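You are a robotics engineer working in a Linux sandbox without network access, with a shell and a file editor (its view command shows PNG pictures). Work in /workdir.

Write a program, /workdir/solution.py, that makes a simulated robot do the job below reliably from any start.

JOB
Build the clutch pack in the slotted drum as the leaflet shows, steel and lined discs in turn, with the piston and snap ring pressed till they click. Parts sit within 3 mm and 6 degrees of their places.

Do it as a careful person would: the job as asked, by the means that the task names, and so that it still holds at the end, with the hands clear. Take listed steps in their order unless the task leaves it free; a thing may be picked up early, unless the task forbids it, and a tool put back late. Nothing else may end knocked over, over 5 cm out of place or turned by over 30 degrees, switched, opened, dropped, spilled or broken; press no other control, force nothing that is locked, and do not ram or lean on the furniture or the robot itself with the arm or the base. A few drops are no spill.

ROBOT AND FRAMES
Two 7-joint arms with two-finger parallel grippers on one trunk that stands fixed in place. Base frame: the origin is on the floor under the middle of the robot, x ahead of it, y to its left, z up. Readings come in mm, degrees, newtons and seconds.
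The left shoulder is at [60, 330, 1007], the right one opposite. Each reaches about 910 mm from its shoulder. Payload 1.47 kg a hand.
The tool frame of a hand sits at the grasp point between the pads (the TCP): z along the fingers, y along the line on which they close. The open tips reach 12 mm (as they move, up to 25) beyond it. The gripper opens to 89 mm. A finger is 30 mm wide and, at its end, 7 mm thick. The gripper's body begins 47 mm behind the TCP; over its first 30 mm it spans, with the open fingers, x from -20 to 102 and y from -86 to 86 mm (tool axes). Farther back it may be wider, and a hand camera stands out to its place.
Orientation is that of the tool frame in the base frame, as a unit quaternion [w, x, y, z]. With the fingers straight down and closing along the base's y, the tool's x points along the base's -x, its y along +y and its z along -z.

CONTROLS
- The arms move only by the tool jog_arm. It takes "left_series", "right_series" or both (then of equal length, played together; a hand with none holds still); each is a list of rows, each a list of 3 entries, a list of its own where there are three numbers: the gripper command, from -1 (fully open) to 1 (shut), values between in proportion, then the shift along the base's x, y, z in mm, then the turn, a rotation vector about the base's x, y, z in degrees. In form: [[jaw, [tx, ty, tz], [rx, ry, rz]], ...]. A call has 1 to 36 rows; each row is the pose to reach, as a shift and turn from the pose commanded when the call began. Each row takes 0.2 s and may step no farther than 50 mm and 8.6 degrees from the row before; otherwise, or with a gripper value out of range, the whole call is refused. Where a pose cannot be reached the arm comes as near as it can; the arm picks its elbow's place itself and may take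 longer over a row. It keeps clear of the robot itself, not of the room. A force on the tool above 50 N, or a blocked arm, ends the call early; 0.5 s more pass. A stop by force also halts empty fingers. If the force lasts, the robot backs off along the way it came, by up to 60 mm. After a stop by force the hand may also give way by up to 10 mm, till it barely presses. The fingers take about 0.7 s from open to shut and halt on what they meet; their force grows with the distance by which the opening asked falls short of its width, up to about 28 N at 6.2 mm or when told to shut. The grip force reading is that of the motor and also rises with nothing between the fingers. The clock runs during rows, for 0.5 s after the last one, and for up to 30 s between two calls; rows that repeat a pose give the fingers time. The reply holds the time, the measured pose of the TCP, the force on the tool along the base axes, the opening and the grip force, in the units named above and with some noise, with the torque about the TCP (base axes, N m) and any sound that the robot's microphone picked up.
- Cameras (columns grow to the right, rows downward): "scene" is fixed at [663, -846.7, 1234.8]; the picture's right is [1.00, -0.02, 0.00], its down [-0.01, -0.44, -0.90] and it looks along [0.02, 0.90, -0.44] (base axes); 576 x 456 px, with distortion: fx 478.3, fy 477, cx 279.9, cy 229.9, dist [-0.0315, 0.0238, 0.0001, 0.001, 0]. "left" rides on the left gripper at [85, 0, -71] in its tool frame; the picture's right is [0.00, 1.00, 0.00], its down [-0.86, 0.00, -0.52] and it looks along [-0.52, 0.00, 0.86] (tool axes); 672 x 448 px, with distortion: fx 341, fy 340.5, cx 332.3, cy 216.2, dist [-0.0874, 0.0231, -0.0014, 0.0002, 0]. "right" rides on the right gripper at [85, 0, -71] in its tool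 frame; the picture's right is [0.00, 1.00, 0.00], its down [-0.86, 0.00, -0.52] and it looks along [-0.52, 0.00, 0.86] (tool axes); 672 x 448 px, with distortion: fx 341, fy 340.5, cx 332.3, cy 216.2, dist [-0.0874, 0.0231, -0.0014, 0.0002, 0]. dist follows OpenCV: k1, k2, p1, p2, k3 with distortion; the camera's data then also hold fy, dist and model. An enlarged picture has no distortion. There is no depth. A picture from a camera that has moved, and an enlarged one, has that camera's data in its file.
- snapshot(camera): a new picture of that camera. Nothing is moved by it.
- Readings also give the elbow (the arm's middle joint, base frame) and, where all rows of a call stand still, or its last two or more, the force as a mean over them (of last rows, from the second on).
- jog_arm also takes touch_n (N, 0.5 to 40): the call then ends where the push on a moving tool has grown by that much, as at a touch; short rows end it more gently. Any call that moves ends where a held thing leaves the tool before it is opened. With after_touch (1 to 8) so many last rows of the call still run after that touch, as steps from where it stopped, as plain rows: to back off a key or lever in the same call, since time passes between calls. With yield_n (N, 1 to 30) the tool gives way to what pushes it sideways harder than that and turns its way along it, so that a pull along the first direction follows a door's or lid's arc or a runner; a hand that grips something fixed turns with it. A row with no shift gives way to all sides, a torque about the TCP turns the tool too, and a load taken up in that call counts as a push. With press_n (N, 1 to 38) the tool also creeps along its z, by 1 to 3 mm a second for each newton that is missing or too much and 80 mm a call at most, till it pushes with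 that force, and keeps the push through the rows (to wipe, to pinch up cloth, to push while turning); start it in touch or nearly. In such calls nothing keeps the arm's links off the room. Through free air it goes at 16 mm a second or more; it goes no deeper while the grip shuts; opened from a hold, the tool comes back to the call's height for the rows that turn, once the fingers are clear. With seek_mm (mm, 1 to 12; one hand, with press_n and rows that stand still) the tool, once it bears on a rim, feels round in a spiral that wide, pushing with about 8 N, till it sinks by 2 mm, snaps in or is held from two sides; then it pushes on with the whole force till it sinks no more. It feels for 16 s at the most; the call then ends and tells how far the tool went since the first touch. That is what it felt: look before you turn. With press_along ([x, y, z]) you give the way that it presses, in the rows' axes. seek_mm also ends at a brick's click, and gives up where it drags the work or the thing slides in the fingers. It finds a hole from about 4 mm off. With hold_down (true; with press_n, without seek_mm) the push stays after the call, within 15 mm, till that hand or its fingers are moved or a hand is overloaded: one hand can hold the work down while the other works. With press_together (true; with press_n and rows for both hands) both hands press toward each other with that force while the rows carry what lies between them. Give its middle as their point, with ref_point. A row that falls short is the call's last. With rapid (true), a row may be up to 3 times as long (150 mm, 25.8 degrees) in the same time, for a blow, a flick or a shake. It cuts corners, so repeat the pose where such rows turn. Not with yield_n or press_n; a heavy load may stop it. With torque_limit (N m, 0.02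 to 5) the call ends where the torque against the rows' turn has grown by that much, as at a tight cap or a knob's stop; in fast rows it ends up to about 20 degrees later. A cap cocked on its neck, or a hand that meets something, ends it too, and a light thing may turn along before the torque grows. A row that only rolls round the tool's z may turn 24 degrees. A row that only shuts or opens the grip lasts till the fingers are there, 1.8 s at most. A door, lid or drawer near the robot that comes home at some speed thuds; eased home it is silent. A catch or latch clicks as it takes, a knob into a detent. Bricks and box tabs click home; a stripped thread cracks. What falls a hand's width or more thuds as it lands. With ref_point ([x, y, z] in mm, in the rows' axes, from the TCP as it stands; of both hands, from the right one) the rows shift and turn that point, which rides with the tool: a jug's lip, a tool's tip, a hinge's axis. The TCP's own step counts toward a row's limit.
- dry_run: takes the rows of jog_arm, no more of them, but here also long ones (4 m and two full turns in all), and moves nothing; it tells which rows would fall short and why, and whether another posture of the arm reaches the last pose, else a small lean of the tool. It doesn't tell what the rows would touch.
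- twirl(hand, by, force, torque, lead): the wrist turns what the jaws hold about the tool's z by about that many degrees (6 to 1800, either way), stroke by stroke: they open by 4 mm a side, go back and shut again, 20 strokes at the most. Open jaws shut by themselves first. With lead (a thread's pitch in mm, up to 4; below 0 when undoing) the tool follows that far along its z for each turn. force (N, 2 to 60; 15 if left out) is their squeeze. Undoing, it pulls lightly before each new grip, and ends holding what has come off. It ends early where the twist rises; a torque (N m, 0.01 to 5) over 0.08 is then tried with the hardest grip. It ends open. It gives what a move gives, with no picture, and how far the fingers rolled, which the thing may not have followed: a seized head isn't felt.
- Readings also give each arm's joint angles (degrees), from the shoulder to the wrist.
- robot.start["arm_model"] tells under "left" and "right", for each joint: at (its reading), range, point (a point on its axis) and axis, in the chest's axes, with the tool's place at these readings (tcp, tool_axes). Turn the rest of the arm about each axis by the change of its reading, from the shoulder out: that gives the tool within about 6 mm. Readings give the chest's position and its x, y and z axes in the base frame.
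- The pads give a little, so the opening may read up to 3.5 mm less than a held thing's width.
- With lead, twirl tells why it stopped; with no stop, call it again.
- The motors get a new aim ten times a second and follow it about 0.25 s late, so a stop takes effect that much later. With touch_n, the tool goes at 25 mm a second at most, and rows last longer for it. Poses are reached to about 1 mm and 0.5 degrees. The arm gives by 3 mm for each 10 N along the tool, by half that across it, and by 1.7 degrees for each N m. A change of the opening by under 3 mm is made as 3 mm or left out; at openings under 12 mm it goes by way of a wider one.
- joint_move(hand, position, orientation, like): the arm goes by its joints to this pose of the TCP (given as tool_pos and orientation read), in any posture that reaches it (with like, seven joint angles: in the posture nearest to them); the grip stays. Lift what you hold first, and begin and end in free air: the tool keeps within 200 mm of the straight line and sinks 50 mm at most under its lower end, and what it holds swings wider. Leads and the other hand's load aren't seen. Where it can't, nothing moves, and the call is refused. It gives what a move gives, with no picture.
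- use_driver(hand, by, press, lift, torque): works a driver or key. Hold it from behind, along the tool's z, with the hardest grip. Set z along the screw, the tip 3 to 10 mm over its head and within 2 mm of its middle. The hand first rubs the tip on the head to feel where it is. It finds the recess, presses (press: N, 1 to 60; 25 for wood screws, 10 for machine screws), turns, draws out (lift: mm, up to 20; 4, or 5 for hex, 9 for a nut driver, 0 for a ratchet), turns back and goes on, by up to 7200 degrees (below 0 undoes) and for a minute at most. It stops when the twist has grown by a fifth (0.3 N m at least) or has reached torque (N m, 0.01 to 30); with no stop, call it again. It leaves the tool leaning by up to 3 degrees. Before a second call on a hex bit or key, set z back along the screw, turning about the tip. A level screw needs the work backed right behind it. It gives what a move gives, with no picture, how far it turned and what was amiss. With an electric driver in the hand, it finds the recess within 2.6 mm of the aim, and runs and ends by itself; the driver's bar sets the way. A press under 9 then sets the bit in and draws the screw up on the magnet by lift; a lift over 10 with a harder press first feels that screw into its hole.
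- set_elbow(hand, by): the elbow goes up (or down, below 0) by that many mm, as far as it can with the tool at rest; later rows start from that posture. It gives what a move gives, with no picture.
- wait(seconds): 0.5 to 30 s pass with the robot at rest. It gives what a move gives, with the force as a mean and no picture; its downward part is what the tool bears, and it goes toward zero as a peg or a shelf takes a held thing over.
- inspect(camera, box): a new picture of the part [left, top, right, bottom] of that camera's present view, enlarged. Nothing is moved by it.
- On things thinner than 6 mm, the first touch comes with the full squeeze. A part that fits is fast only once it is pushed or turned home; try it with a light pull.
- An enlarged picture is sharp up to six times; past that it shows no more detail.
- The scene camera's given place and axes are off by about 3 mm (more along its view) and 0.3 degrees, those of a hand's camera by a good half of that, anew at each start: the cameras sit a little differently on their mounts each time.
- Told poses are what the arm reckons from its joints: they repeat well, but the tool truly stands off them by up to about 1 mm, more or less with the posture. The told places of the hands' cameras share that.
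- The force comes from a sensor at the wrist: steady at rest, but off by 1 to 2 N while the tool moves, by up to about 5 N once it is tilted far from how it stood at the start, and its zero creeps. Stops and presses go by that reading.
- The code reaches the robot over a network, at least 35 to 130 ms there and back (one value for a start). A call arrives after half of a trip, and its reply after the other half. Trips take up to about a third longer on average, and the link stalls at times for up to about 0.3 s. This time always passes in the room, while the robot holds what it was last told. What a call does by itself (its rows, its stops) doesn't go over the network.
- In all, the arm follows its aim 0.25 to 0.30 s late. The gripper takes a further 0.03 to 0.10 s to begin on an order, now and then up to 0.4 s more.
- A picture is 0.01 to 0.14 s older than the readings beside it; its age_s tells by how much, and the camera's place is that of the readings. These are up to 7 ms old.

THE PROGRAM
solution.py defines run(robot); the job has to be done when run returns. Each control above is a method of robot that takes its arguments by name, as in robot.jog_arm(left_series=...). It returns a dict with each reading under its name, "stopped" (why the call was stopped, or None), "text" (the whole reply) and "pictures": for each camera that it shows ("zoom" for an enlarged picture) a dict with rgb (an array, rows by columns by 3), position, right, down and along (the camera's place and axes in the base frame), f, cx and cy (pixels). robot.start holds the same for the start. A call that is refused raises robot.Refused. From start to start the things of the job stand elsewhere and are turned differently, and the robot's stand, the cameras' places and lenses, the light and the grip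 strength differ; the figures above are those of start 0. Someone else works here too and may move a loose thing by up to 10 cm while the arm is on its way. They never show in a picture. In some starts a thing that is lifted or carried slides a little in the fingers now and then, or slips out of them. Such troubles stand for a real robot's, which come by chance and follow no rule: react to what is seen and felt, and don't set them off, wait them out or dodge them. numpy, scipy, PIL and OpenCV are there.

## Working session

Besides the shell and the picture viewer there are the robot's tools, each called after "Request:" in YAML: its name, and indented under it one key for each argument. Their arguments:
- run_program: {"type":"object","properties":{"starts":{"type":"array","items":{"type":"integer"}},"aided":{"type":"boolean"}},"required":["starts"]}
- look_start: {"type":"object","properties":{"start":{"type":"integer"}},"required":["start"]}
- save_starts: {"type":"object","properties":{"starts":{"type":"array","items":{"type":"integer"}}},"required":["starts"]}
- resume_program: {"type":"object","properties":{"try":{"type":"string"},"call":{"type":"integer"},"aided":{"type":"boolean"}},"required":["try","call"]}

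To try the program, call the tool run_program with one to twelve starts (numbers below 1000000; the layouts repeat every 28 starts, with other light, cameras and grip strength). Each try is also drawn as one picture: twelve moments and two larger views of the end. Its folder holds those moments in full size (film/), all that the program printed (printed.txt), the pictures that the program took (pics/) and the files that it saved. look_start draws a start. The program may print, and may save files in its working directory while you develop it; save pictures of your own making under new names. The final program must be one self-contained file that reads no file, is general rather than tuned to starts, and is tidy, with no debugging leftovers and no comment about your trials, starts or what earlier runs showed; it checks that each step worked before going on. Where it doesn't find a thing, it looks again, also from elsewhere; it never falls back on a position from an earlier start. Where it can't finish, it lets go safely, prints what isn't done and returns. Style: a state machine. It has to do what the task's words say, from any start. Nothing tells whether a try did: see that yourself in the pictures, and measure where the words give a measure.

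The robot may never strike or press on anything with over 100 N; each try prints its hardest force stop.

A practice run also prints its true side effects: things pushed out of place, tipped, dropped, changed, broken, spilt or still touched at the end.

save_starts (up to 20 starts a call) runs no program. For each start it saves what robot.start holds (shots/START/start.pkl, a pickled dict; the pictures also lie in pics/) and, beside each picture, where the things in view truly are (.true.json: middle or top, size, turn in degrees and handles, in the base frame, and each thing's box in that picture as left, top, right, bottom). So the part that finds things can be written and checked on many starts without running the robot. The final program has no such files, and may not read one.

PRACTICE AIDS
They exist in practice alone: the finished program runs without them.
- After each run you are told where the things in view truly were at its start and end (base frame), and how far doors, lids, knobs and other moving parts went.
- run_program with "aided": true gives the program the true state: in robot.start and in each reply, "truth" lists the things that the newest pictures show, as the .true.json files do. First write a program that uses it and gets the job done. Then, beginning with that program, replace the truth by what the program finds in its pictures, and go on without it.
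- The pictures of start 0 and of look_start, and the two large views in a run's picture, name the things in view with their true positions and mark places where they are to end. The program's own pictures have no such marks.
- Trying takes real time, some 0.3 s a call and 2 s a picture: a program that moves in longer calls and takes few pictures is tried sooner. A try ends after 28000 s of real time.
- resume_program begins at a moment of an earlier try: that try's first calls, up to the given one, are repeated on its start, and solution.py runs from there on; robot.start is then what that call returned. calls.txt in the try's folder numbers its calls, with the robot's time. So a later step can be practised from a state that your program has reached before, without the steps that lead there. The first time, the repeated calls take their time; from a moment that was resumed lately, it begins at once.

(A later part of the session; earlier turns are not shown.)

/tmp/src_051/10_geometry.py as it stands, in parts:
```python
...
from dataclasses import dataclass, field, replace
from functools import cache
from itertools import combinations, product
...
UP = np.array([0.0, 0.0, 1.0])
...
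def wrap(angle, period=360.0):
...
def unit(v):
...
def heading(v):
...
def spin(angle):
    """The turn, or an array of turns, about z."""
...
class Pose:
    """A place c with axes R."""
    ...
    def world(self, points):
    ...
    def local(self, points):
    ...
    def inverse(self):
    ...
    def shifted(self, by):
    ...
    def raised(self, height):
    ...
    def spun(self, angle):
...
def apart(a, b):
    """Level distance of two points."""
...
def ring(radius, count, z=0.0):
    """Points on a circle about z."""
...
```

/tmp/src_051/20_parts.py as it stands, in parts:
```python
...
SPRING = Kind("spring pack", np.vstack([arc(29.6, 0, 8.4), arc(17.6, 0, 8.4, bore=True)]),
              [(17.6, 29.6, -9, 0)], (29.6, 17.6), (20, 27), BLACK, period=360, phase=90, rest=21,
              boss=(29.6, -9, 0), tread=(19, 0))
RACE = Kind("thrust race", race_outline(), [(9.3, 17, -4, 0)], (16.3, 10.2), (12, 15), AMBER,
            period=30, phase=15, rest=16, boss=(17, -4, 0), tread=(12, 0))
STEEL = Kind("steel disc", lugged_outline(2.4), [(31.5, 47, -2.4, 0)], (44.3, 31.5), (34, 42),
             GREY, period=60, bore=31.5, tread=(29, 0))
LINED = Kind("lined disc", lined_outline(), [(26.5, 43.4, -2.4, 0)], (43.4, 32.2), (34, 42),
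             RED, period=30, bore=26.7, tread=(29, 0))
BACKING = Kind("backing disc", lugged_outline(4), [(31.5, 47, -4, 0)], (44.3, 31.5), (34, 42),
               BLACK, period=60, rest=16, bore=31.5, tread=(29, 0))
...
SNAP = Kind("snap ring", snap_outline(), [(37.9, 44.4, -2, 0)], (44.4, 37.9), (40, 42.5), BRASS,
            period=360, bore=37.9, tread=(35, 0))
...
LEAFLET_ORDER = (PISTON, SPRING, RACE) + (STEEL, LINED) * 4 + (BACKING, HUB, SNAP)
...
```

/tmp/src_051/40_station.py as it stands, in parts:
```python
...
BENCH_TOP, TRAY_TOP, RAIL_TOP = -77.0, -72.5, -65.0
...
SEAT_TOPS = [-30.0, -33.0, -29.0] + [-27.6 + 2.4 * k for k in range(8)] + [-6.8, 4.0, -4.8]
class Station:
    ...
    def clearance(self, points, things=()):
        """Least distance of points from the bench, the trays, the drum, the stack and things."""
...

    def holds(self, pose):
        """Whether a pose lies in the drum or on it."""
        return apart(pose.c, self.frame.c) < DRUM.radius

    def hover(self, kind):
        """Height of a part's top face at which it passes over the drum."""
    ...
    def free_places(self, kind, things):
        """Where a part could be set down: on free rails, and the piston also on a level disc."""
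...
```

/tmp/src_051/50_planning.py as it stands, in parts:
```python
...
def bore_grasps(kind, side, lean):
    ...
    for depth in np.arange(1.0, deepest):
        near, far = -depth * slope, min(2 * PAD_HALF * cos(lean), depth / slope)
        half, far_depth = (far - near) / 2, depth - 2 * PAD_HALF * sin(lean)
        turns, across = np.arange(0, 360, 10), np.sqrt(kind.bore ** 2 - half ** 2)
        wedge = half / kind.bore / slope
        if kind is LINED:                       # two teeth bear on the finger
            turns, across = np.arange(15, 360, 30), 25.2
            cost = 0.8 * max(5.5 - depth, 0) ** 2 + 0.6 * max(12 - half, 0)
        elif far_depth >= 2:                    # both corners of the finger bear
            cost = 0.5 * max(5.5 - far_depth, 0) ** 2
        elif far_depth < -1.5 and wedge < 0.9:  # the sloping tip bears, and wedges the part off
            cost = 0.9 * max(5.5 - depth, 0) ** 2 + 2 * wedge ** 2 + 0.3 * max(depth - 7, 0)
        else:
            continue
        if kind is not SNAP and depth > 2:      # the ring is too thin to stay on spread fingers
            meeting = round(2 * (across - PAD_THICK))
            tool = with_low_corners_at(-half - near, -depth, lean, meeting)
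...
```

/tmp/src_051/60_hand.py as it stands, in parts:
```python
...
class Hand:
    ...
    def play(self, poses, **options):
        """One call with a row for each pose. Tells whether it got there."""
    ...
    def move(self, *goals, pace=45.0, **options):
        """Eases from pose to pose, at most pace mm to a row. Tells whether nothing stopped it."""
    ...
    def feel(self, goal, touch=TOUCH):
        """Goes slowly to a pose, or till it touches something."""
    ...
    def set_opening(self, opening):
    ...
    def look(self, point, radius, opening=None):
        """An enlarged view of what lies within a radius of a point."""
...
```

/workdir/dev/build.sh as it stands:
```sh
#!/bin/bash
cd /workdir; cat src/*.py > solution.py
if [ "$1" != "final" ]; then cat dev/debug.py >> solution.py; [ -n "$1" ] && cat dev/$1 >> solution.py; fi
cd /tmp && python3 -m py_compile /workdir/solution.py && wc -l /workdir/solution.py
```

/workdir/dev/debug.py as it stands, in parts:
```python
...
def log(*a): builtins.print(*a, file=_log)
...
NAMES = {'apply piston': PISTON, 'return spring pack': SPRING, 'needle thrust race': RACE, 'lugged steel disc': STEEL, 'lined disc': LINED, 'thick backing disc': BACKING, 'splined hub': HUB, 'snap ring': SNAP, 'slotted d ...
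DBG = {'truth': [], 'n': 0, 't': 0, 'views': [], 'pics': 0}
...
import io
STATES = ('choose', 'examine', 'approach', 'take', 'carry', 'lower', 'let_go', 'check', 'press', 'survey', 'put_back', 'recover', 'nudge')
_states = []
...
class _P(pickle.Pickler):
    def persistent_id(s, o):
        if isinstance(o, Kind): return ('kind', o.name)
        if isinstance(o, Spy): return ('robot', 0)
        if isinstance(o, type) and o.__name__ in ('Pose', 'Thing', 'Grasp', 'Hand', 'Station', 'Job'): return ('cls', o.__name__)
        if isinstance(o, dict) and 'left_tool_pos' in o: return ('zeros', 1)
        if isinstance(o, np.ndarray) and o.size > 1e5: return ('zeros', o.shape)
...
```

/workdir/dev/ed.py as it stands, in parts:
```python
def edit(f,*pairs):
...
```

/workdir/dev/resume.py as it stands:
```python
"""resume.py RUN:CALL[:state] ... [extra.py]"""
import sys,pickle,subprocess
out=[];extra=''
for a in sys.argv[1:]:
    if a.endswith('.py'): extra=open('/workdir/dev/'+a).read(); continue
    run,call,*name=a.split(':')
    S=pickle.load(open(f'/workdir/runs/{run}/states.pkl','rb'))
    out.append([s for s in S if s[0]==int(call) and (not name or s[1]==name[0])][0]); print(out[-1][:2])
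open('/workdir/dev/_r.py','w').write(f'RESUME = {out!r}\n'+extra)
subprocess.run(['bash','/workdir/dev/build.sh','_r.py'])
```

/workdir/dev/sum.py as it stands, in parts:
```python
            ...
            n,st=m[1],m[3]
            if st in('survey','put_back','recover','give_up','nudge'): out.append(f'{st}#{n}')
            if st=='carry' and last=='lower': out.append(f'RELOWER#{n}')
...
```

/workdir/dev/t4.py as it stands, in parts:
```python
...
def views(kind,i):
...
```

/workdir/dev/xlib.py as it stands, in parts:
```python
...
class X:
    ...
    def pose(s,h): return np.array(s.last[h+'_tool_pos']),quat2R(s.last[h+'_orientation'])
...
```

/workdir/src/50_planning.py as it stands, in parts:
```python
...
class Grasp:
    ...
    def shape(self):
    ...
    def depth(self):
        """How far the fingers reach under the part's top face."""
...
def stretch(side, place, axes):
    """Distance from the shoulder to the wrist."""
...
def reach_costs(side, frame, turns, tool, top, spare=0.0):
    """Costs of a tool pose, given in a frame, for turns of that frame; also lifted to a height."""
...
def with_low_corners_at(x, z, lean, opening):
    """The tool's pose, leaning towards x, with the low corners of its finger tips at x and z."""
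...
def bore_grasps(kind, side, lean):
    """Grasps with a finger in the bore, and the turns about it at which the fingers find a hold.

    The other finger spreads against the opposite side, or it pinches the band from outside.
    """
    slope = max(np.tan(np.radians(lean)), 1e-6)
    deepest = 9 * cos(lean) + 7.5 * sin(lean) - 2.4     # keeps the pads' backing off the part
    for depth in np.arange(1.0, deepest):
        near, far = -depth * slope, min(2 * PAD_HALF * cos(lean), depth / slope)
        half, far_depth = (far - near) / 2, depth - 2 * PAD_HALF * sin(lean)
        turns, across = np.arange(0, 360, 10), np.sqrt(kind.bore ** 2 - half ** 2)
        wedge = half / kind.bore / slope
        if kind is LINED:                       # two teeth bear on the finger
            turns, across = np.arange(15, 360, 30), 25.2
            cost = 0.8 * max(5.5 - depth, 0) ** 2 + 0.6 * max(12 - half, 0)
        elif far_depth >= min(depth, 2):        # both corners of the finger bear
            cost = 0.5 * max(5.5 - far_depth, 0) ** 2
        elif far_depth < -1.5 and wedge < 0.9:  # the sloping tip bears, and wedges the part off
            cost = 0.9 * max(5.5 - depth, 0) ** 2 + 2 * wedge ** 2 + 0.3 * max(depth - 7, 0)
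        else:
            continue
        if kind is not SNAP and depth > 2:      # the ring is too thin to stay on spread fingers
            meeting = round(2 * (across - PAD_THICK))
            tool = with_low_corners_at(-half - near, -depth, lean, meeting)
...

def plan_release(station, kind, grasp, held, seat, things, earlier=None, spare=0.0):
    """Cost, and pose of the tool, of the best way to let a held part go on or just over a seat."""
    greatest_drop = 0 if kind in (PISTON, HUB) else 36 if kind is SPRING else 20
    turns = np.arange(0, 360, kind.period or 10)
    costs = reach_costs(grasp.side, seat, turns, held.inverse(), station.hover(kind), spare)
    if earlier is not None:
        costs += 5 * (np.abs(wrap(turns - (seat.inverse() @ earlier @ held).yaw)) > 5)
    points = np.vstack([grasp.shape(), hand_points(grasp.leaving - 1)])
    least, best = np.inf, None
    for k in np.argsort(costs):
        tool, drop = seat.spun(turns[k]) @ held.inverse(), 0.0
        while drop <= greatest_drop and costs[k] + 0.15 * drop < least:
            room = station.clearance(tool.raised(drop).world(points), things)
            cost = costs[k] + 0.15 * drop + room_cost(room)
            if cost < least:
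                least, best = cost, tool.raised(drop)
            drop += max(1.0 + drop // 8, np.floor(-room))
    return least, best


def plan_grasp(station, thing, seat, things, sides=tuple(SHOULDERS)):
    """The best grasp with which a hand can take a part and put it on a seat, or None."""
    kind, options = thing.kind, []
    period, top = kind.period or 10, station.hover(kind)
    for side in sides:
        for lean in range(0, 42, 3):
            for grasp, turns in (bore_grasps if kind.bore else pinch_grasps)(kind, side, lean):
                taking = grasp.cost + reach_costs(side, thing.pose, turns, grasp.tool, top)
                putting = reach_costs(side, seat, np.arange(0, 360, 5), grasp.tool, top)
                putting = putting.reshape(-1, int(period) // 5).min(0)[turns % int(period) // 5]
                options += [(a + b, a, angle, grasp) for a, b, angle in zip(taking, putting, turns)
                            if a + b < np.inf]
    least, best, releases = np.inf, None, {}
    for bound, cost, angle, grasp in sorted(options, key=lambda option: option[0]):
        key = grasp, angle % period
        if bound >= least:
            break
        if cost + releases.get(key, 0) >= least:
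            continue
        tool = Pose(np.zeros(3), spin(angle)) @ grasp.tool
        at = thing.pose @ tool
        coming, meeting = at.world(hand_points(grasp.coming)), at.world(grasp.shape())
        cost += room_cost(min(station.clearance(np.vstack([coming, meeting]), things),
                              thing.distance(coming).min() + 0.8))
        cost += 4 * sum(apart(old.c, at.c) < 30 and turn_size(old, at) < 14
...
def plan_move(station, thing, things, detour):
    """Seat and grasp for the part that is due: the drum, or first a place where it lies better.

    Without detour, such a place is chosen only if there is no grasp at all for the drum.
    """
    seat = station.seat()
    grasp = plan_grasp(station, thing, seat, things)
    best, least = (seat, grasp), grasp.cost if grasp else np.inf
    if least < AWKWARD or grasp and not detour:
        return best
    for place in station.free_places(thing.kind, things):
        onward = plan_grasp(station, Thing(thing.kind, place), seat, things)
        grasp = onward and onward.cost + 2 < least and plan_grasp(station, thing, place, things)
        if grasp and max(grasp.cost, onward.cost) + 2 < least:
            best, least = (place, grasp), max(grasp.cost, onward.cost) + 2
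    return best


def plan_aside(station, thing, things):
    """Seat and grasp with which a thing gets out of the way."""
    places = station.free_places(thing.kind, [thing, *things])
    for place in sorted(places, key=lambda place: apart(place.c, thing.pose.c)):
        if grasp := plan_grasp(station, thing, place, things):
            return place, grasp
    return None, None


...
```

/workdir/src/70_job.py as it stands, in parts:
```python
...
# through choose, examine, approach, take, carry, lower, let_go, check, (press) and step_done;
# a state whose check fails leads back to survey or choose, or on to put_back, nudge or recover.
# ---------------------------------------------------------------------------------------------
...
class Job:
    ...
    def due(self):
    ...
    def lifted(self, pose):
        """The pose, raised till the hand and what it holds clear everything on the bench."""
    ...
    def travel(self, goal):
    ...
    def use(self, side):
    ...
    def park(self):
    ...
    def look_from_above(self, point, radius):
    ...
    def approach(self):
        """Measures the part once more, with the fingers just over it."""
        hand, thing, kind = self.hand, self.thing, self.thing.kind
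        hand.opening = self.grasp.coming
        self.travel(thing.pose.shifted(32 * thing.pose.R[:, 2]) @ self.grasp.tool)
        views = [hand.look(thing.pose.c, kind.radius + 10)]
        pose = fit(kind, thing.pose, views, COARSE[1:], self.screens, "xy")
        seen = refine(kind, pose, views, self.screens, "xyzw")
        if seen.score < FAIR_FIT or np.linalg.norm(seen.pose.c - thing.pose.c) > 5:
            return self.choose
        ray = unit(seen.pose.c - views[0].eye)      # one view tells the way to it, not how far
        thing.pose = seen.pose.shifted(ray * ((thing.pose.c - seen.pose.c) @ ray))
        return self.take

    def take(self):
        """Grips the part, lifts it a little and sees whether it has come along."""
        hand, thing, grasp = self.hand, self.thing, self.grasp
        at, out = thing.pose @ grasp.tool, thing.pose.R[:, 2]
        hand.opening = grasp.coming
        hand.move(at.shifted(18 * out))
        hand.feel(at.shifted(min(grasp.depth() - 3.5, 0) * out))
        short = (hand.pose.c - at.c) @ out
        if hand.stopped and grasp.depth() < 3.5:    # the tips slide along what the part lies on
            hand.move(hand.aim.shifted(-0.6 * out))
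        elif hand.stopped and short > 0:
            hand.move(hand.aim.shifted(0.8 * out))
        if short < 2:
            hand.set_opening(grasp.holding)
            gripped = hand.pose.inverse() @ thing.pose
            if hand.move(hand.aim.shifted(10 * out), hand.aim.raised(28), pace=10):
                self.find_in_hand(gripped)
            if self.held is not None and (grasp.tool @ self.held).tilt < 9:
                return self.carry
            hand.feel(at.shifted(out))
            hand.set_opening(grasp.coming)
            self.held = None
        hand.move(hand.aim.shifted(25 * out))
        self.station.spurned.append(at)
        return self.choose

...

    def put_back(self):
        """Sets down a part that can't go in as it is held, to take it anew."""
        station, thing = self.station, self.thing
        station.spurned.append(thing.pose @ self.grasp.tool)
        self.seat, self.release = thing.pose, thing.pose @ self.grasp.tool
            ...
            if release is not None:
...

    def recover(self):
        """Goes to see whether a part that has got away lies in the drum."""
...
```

```bash
cd /workdir; cat > dev/x3.py <<'EOF'

def _truth(kind): return [u for u in DBG['truth'] if NAMES.get(u['name']) is kind][0]
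def _exp(self):
    self.use('right'); hand = self.hand; thing = self.thing = self.loose[0]; kind = thing.kind
    for lean, x, push, hold in VARIANTS:
        self.look_from_above(thing.pose.c, 66); u = _truth(kind)
        if u['tilt'] > 3: log('tilted', u['centre'], u['tilt']); break
        thing.pose = Pose([*u['centre'][:2], 755.5], spin(u['yaw']))
        tool = with_low_corners_at(x, -1.5, lean, 7).shifted([0, 41.1 - x * x / 80, 0])
        at = thing.pose.spun(90) @ tool
        hand.opening = 16
        self.travel(at.raised(10)); f0 = hand.force
        hand.feel(at.raised(-5))
        for _ in range(8):
            if hand.force[2] - f0[2] > push - 1: break
            hand.play([hand.aim.raised(-max(0.3, 0.2 * (push - hand.force[2] + f0[2])))])
        hand.set_opening(hold); base, out, t0, fz = hand.pose, [f'w{hand.width}'], DBG['t'], hand.force[2] - f0[2]
        hand.move(base.raised(7), pace=4)
        for k in range(3):
            hand.look(thing.pose.c, 60); u = _truth(kind)
            out.append(f"{DBG['t'] - t0:.1f}:z{u['centre'][2] - 755:.0f}t{u['tilt']}")
            if hand.width < 5: break
            hand.play([hand.aim] * 4)
        log(f'RESULT lean {lean} x {x} hold {hold} F {fz:.0f}', *out)
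        if hand.width > 5: hand.move(base.raised(1), pace=5)
        hand.set_opening(16); hand.move(hand.aim.raised(20))
    return None
Job.choose = _exp
VARIANTS = [(lean, x, push, 0) for lean in (27, 36, 45) for x in (-3, -6, -9) for push in (6, 14)] + [(36, x, 8, 4.5) for x in (-3, -6, -9)] + [(36, x, 8, 0) for x in (3, 6, 9)]
EOF
python3 dev/resume.py 052_start185:633:choose x3.py
```

```text
1815 /workdir/solution.py
(633, 'choose')
```

Request:
resume_program:
  try: "052_start185"
  call: 633
  aided: true

```text
start 185: the program ran to its end; ended at 1335 s after 412 calls; force stops 1, the hardest at 50 N; side effects: none; picture: runs/057_start185/film.png
truly, at the start (base frame, mm): return spring pack middle [587.0, 23.0, 766.0], turned -82.0 degrees; needle thrust race middle [590.0, -42.0, 764.0], turned -90.0 degrees; lugged steel disc middle [620.0, 150.0, 763.0], turned -57.0 degrees; lined disc middle [642.0, -140.0, 763.0], turned -85.0 degrees; lugged steel disc middle [768.0, 134.0, 762.0], turned -72.0 degrees; lined disc middle [759.0, -159.0, 763.0], turned -92.0 degrees; lugged steel disc middle [620.0, 280.0, 763.0], turned -54.0 degrees; lined disc middle [620.0, -257.0, 763.0], turned -89.0 degrees; lugged steel disc middle [756.0, 282.0, 763.0], turned -64.0 degrees; lined disc middle [759.0, -285.0, 763.0], turned -92.0 degrees; thick backing disc middle [632.0, 417.0, 764.0], turned -60.0 degrees; splined hub middle [606.0, -414.0, 778.0], turned 91.0 degrees; apply piston middle [732.0, 272.0, 773.0], turned -168.0 degrees; snap ring middle [643.0, -391.0, 763.0], turned -95.0 degrees
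truly, at the end (base frame, mm): thick backing disc middle [745.0, 0.0, 818.0], turned -90.0 degrees; splined hub middle [745.0, 0.0, 814.0], turned 120.0 degrees; snap ring middle [659.0, -402.0, 755.0], turned -101.0 degrees; slotted drum middle [745.0, 0.0, 791.0], turned -90.0 degrees; leaflet middle [969.0, -96.0, 883.0], turned -97.0 degrees
```

```bash
cd /workdir; grep -E "RESULT|tilted|Error" runs/057_start185/log.txt | cut -c1-170
```

```text
RESULT lean 27 x -3 hold 0 F 5 w6.5 1.7:z0t0
RESULT lean 27 x -3 hold 0 F 1 w6.5 1.3:z0t0
RESULT lean 27 x -6 hold 0 F 6 w6.8 1.6:z0t0
RESULT lean 27 x -6 hold 0 F 11 w6.8 2.1:z0t0
RESULT lean 27 x -9 hold 0 F 6 w7.2 1.5:z0t0
RESULT lean 27 x -9 hold 0 F 12 w7.2 2.0:z7t0 3.5:z7t0 5.0:z7t0
RESULT lean 36 x -3 hold 0 F 6 w6.5 1.6:z0t0
RESULT lean 36 x -3 hold 0 F 13 w6.5 2.0:z5t2 2.8:z0t0
RESULT lean 36 x -6 hold 0 F 5 w6.8 1.6:z4t5 3.1:z4t5 4.5:z4t5
RESULT lean 36 x -6 hold 0 F 14 w6.8 2.2:z0t0
RESULT lean 36 x -9 hold 0 F 6 w7.2 1.6:z3t4 3.0:z3t4 4.5:z3t4
RESULT lean 36 x -9 hold 0 F 13 w6.8 2.0:z6t1 3.5:z6t1 5.0:z0t0
RESULT lean 45 x -3 hold 0 F 6 w6.5 1.6:z4t4 3.0:z4t4 4.5:z4t4
RESULT lean 45 x -3 hold 0 F 12 w6.5 2.0:z3t4 3.4:z3t4 4.9:z3t4
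RESULT lean 45 x -6 hold 0 F 5 w6.8 1.6:z0t0
RESULT lean 45 x -6 hold 0 F 12 w6.8 2.0:z4t5 3.5:z4t5 4.9:z4t5
RESULT lean 45 x -9 hold 0 F 5 w7.2 1.6:z4t3 3.1:z5t3 4.5:z4t3
RESULT lean 45 x -9 hold 0 F 11 w7.2 2.0:z4t3 3.4:z4t3 4.9:z4t3
RESULT lean 36 x -3 hold 4.5 F 7 w6.5 1.6:z0t0
RESULT lean 36 x -6 hold 4.5 F 8 w6.8 1.6:z0t0
RESULT lean 36 x -9 hold 4.5 F 8 w7.2 1.5:z0t0
RESULT lean 36 x 3 hold 0 F 7 w6.5 1.6:z3t4 3.1:z3t4 4.5:z3t4
RESULT lean 36 x 6 hold 0 F 6 w6.8 1.9:z0t0
RESULT lean 36 x 9 hold 0 F 8 w7.2 1.6:z3t4 3.0:z3t4 4.5:z3t4
```

```bash
cd /workdir; grep -n -B4 -A2 "50 N\|force" runs/057_start185/log.txt | cut -c1-220 | head -12; cat > /tmp/p.py <<'EOF'
import sys; sys.path.insert(0,'/workdir/dev')
from ed import edit
edit('50_planning.py', ('''        elif far_depth >= min(depth, 2):        # both corners of the finger bear''',
'''        elif far_depth >= 2:                    # both corners of the finger bear'''),
('''    for depth in np.arange(1.0, deepest):''', '''    for depth in np.arange(2.0, deepest):'''),
('''def plan_release(''', '''def corner_grasps(way, kind, side, lean):
    """Pinches by the fingers' corners on a flat ring's band, on the side that faces a heading."""
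    turns = np.arange(0, 360, 10)
    for sign in (1, -1) if lean > 35 else ():
        spots = turns + 90 * sign
        tool = with_low_corners_at(-9, -1, lean, 7).shifted([0, sign * (kind.bore + 2.2), 0])
        usable = (np.abs(wrap(spots - way)) < 60) & (np.abs(wrap(spots)) > 35)      # off the gap
        yield Grasp(side, tool, 7, 16, 0, 16, 4 - lean / 10), turns[usable]


def plan_release('''),
('''    period, top = kind.period or 10, station.hover(kind)
    for side in sides:
        for lean in range(0, 42, 3):
            for grasp, turns in (bore_grasps if kind.bore else pinch_grasps)(kind, side, lean):
                taking = grasp.cost + reach_costs(side, thing.pose, turns, grasp.tool, top)
                putting = reach_costs(side, seat, np.arange(0, 360, 5), grasp.tool, top)
                putting = putting.reshape(-1, int(period) // 5).min(0)[turns % int(period) // 5]
                options += [(a + b, a, angle, grasp) for a, b, angle in zip(taking, putting, turns)
                            if a + b < np.inf]
''', '''    period, top = kind.period or 10, station.hover(kind)
    grasps = bore_grasps if kind.bore else pinch_grasps
    if station.lies_bare(thing):
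        if station.holds(seat):
            return None
        grasps = partial(corner_grasps, heading(thing.pose.local(seat.c)))
    for side, lean in product(sides, range(0, 42, 3)):
        for grasp, turns in grasps(kind, side, lean):
            taking = grasp.cost + reach_costs(side, thing.pose, turns, grasp.tool, top)
            putting = reach_costs(side, seat, np.arange(0, 360, 5), grasp.tool, top)
            putting = putting.reshape(-1, int(period) // 5).min(0)[turns % int(period) // 5]
            options += [(a + b, a, angle, grasp) for a, b, angle in zip(taking, putting, turns)
                        if a + b < np.inf]
'''),
('''    """
    seat = station.seat()
    grasp = plan_grasp''', '''    """
    if station.lies_bare(thing):
        return plan_aside(station, thing, things)
    seat = station.seat()
    grasp = plan_grasp'''),
('''    """Seat and grasp with which a thing gets out of the way."""
    places = station.free_places(thing.kind, [thing, *things])
''', '''    """Seat and grasp with which a thing gets out of the way, or off a bare top."""
    taken = things if station.lies_bare(thing) else [thing, *things]
    places = station.free_places(thing.kind, taken)
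'''))
edit('10_geometry.py', ('from functools import cache', 'from functools import cache, partial'))
edit('40_station.py', ('''    def holds(self, pose):''', '''    def lies_bare(self, thing):
        """Whether it is the snap ring with no rail under it, too low to be pinched and carried."""
        rim = self.frame.local(thing.pose.world(ring(thing.kind.radius, 12)))
        return thing.kind is SNAP and rim[:, 2].max() < RAIL_TOP - 1

    def holds(self, pose):'''))
edit('70_job.py', ('''        if hand.stopped and grasp.depth() < 3.5:    # the tips slide along what the part lies on
            hand.move(hand.aim.shifted(-0.6 * out))
        elif hand.stopped and short > 0:
''', '''        if hand.stopped and short > 0:
'''),
('''        ray = unit(seen.pose.c - views[0].eye)      # one''', '''        bare = self.station.lies_bare(thing)
        ray = unit(seen.pose.c - views[0].eye)      # one'''),
('''        return self.take

''', '''        return self.drag if bare else self.take

'''),
('''    def put_back(self):''', '''    def drag(self):
        """Raises one side of a ring that lies on a bare top, and pulls it onto the rails."""
        hand, thing = self.hand, self.thing
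        at, way = thing.pose @ self.grasp.tool, self.seat.c - thing.pose.c
        hand.move(at.raised(12))
        hand.feel(at.raised(-6))
        hand.move(hand.aim.raised(-1.5))
        hand.set_opening(self.grasp.holding)
        raised = hand.aim.raised(way[2] + 10)
        pull = unit(way * [1, 1, 0]) * min(np.linalg.norm(way), 70)
        hand.move(raised, raised.shifted(pull), pace=5, touch_n=12)
        hand.set_opening(self.grasp.leaving)
        self.station.spurned.append(at)
        return self.survey

    def put_back(self):'''),
('''# a state whose check fails leads back to survey or choose, or on to put_back, nudge or recover.''',
'''# a state whose check fails leads back to survey or choose, or on to one that mends the matter:
# nudge, drag, put_back or recover.'''))
EOF
python3 /tmp/p.py; sed -i "s/'recover', 'nudge')/'recover', 'nudge', 'drag')/" dev/debug.py; sed -i "s/'give_up','nudge')/'give_up','nudge','drag')/" dev/sum.py; python3 dev/resume.py 052_start185:633:choose
```

```text
11-   #654 r 674.7 -330.7 782.2 F -3.3 1.1 7.6 w 16.4 g 0.0 
12-   #655 r 674.7 -330.6 782.1 F -4.8 1.1 10.8 w 16.4 g 0.6 
13-   #656 r 674.7 -330.6 782.1 F -5.7 1.1 12.3 w 16.4 g 0.4 
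14-   #658 r 674.8 -330.6 782.1 F -6.7 1.1 13.9 w 16.7 g 0.8 
15:   #659 r 674.9 -330.4 782.2 F -0.3 1.2 1.6 w 6.5 g 18.3 {'stopped': 'in row 1 (right hand): the force on the tool passed its limit at 50 N (the readings are from after the stop); the commanded pose is now the measure
16:   #660 r 674.7 -330.8 788.7 F -0.3 1.5 0.7 w 0.0 g 0.1 {'stopped': 'in row 4 (right hand): the held thing left the tool; the commanded pose is now the measured one', 'stops so far': '1, the hardest at 50 N'}
17-RESULT lean 27 x -3 hold 0 F 1 w6.5 1.3:z0t0
18:   #662 r 674.7 -330.8 788.7 F -0.2 1.4 0.6 w 16.0 g 0.1 {'stops so far': '1, the hardest at 50 N'}
19:   #663 r 674.8 -330.8 808.6 F -0.2 1.2 0.7 w 16.0 g 0.1 {'stops so far': '1, the hardest at 50 N'}
20:   #664 r 601.7 -364.8 857.5 F -0.1 1.0 1.0 w 88.7 g 0.1 {'stops so far': '1, the hardest at 50 N'}
21:   #666 r 669.8 -331.0 792.6 F 0.2 1.4 0.9 w 15.7 g 0.1 {'stops so far': '1, the hardest at 50 N'}
22:   #667 r touch_n 670.9 -330.5 782.3 F 0.5 1.1 1.3 w 15.7 g 0.1 {'stopped': 'touch', 'stops so far': '1, the hardest at 50 N'}
1823 /workdir/solution.py
(633, 'choose')
```

Request:
resume_program:
  try: "052_start185"
  call: 633
  aided: true

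```text
start 185: the program ran to its end; ended at 1023 s after 91 calls; force stops 0; side effects: none; picture: runs/058_start185/film.png
truly, at the start (base frame, mm): return spring pack middle [587.0, 23.0, 766.0], turned -82.0 degrees; needle thrust race middle [590.0, -42.0, 764.0], turned -90.0 degrees; lugged steel disc middle [620.0, 150.0, 763.0], turned -57.0 degrees; lined disc middle [642.0, -140.0, 763.0], turned -85.0 degrees; lugged steel disc middle [768.0, 134.0, 762.0], turned -72.0 degrees; lined disc middle [759.0, -159.0, 763.0], turned -92.0 degrees; lugged steel disc middle [620.0, 280.0, 763.0], turned -54.0 degrees; lined disc middle [620.0, -257.0, 763.0], turned -89.0 degrees; lugged steel disc middle [756.0, 282.0, 763.0], turned -64.0 degrees; lined disc middle [759.0, -285.0, 763.0], turned -92.0 degrees; thick backing disc middle [632.0, 417.0, 764.0], turned -60.0 degrees; splined hub middle [606.0, -414.0, 778.0], turned 91.0 degrees; apply piston middle [732.0, 272.0, 773.0], turned -168.0 degrees; snap ring middle [643.0, -391.0, 763.0], turned -95.0 degrees
truly, at the end (base frame, mm): return spring pack middle [744.0, 0.0, 789.0], turned -90.0 degrees; lined disc middle [745.0, 0.0, 805.0], turned -30.0 degrees; lugged steel disc middle [745.0, 0.0, 798.0], turned -90.0 degrees; lined disc middle [745.0, 0.0, 801.0], turned -90.0 degrees; lined disc middle [745.0, 0.0, 815.0], turned -90.0 degrees; lined disc middle [745.0, 0.0, 810.0], turned -90.0 degrees; thick backing disc middle [745.0, 0.0, 818.0], turned -90.0 degrees; splined hub middle [745.0, 0.0, 814.0], turned 120.0 degrees; apply piston middle [745.0, 0.0, 788.0], turned 163.0 degrees; snap ring middle [745.0, 1.0, 822.0], turned -88.0 degrees
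The clutch pack is built.
```

```bash
cd /workdir; grep -v "cpu\|cast" runs/058_start185/log.txt | sed 's/; the commanded pose.*//' | cut -c1-150 | head -48
```

```text
#635 t=0 choose
#635 t=0 examine
    snap r [ 661.7 -367.8  755.8] t0.7 y-109.1 s0.70 TRUE [662.0, -368.0, 755.0] t0 y-109 err [-0.2  0.2 -0.2] r lean 39 depth 1 w7 band cost 2.0 dir 
#639 t=893 approach
    close snap [-0.2 -1.  -0.2] 0.2  [-0.4 -0.8 -0.4]
#641 t=897 drag
   #643 r touch_n 620.7 -377.1 782.3 F 0.1 2.0 1.2 w 16.4 g 0.1 {'stopped': 'touch'}
   #645 r 620.8 -377.2 782.2 F -0.6 2.1 5.4 w 6.5 g 27.4 
   #646 r touch_n 577.7 -418.0 798.0 F 0.1 1.9 0.4 w 6.5 g 27.3 
   #647 r 577.8 -417.9 798.0 F 0.2 1.8 0.7 w 16.0 g 0.2 
#647 t=908 survey
    snap[-127,-406,-62]t1s0.83
#667 t=943 choose
#667 t=943 examine
    snap r [ 617.1 -405.3  763.5] t1.1 y-104.2 s0.73 TRUE [618.0, -405.0, 763.0] t0 y-104 err [-0.9 -0.3 -0.5] r lean 27 depth 5 w7 band cost 2.5 dir 
#671 t=951 approach
    close snap [ 0.3 -0.2 -0.1] 0.1  [-0.5 -0.5 -0.5]
#673 t=954 take
   #675 r touch_n 625.3 -364.9 786.0 F -0.2 1.2 0.6 w 16.4 g 0.1 
   #676 r 625.3 -364.8 785.9 F -0.1 1.1 0.7 w 7.2 g 27.9 
    held [ 0.2 -0.7  1.5] [-0.2  1.2 -2.2] s0.75 tilt 0.2 yaw -106.5 TRUE [617.0, -404.0, 792.0] t1 y-106 err [-0.8 -0.8 -0. ]
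#678 t=960 carry
    held [-0.1 -1.   1.8] [-0.1 -0.1 -1.8] s0.82 tilt 1.1 yaw -89.1 TRUE [743.0, 1.0, 846.0] t1 y-90 err [ 0.  -0.  -0.3]
    drum [744.1  -0.1 825.2] y-89.2 moved [-0.  -0.4  0. ] s0.75 n181 TRUE [745.0, 0.0, 791.0] t0 y-90 err
    drop 7.0 dir 3 to [741.7  40.5 849.5]
#680 t=966 lower
#684 t=971 let_go
   #685 r 741.5 40.9 849.1 F -0.1 1.0 0.9 w 16.0 g 0.0 
#686 t=973 check
   #687 r 741.5 40.5 868.8 F 0.2 0.9 0.3 w 88.7 g 0.0 
    drum [744.1   0.3 825.2] y-89.4 moved [0.  0.4 0. ] s0.70 n572 TRUE [745.0, 0.0, 791.0] t0 y-90 err
    seen snap r [743.8   1.1 823.9] t2.1 y-87.7 s0.68 [-0.3  0.8  3.5] TRUE [745.0, 1.0, 823.0] t0 y-88 err [-1.2  0.  -0.1]
#690 t=977 press
   #692 r touch_n 722.8 -39.0 853.1 F -0.3 1.0 0.2 w 0.0 g 23.1 
   #694 l touch_n 762.9 40.1 854.5 F 1.1 -1.2 1.1 w 0.0 g 22.2 
   #696 r 722.8 -39.1 852.0 F 0.1 1.0 0.2 w 0.0 g 22.4 
   #699 l 762.8 40.3 852.5 F 1.0 -1.3 1.8 w 0.0 g 22.8 
   #700 r 723.0 -39.1 851.2 F 0.3 0.8 1.8 w 0.0 g 22.6 
   #701 l 762.7 40.3 852.5 F 1.3 -1.4 1.7 w 0.0 g 22.9 
   #702 l 762.8 40.2 852.3 F 1.4 -1.6 2.8 w 0.0 g 22.5 
   #703 l 762.7 40.4 852.2 F 1.0 -1.3 4.1 w 0.0 g 23.0 
   #704 r 723.0 -39.2 850.6 F -1.3 0.1 3.9 w 0.0 g 23.0 
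   #705 l 762.9 40.4 851.9 F 0.5 -1.1 5.0 w 0.0 g 23.2 
   #706 r 723.0 -39.3 850.4 F -0.5 0.5 4.8 w 0.0 g 22.8 
   #707 l 763.0 40.3 851.7 F -0.2 -0.7 6.2 w 0.0 g 22.7 
   #708 r 723.1 -39.4 850.1 F -1.5 -0.2 6.9 w 0.0 g 22.9 
   #709 l 762.9 40.2 851.2 F 1.5 -1.5 7.6 w 0.0 g 22.7 
   #710 l 763.1 40.1 850.9 F -1.7 0.0 9.4 w 0.0 g 22.8 
```

```bash
cd /workdir; cat > dev/mover.py <<'EOF'

_ORDER, _TOPS = LEAFLET_ORDER, list(SEAT_TOPS)
_M = {'plan': [SNAP] * 4 + [BACKING] * 4 + [RACE] * 2 + [SPRING] * 2 + [LINED] * 2 + [STEEL] * 2, 'home': {}, 'case': None}
def _set_due():
    global LEAFLET_ORDER
    k = _ORDER.index(_M['plan'][0]); LEAFLET_ORDER = (_ORDER[k],) + _ORDER[:k] + _ORDER[k + 1:]; SEAT_TOPS[0] = _TOPS[k]
_set_due()
def _next(self):
    self.tries = self.searches = 0; self.station.spurned, self.moved = [], Counter()
    if not _M['plan']: self.park(); return None
    _set_due(); return self.survey
_carry = Job.carry
def _mcarry(self):
    st, hand, kind = self.station, self.hand, self.thing.kind
    if not st.holds(self.seat): return _carry(self)
    r = _M.setdefault('r', np.random.default_rng(int(abs(self.robot.start['left_tool_pos'][0] * 100))))
    if _M['case']: log('CASE OK', _M['case'], 'tries', self.tries)
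    _M['plan'].pop(0); home = _M['home'].setdefault(kind, self.thing.pose)
    last = not _M['plan'] or _M['plan'][0] is not kind
    for _ in range(3000):
        d = r.uniform(-100, 100, 2) * (not last or _ > 50) * (0.5 if last else 1); c = np.array([*(home.c[:2] + d), 763.5 + kind.height])
        goal = Pose(c, spin((hand.pose @ self.held).yaw + r.uniform(-20, 20) * (not last))) @ self.held.inverse()
        if (np.linalg.norm(d) < 100 and c[0] - kind.radius > 530 and apart(c, st.frame.c) > kind.radius + 80 and all(apart(c, t.pose.c) > kind.radius + t.kind.radius + 2 for t in self.others)
                and stretch(hand.side, goal.c + 80 * UP, goal.R) < 640 and st.clearance(goal.raised(9).world(self.grasp.shape()), self.others) > 1): break
    self.travel(self.lifted(goal)); hand.move(goal.raised(16)); hand.feel(goal.raised(-9), touch=2.5)
    hand.set_opening(self.grasp.leaving); self.held = None; hand.move(self.lifted(hand.aim), pace=12)
    self.look_from_above(c, 70)
    u = min((u for u in DBG['truth'] if NAMES.get(u['name']) is kind), key=lambda u: apart(u['centre'], c), default=None)
    _M['case'] = None if last or u is None else f"{kind.name[:5]} #{DBG['n']} {st.frame.local(u['centre']).round().astype(int).tolist()} t{u['tilt']}".replace(', ', ',')
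    return _next(self)
_mcarry.__name__ = 'carry'; Job.carry = _mcarry
def _mgive(self):
    log('CASE FAIL', _M['case'], self.due.name); _M['case'] = None
    kind = _M['plan'][0]; _M['plan'] = [k for k in _M['plan'] if k is not kind]
    return _next(self)
Job.give_up = _mgive
EOF
bash dev/build.sh mover.py
```

```text
1858 /workdir/solution.py
```

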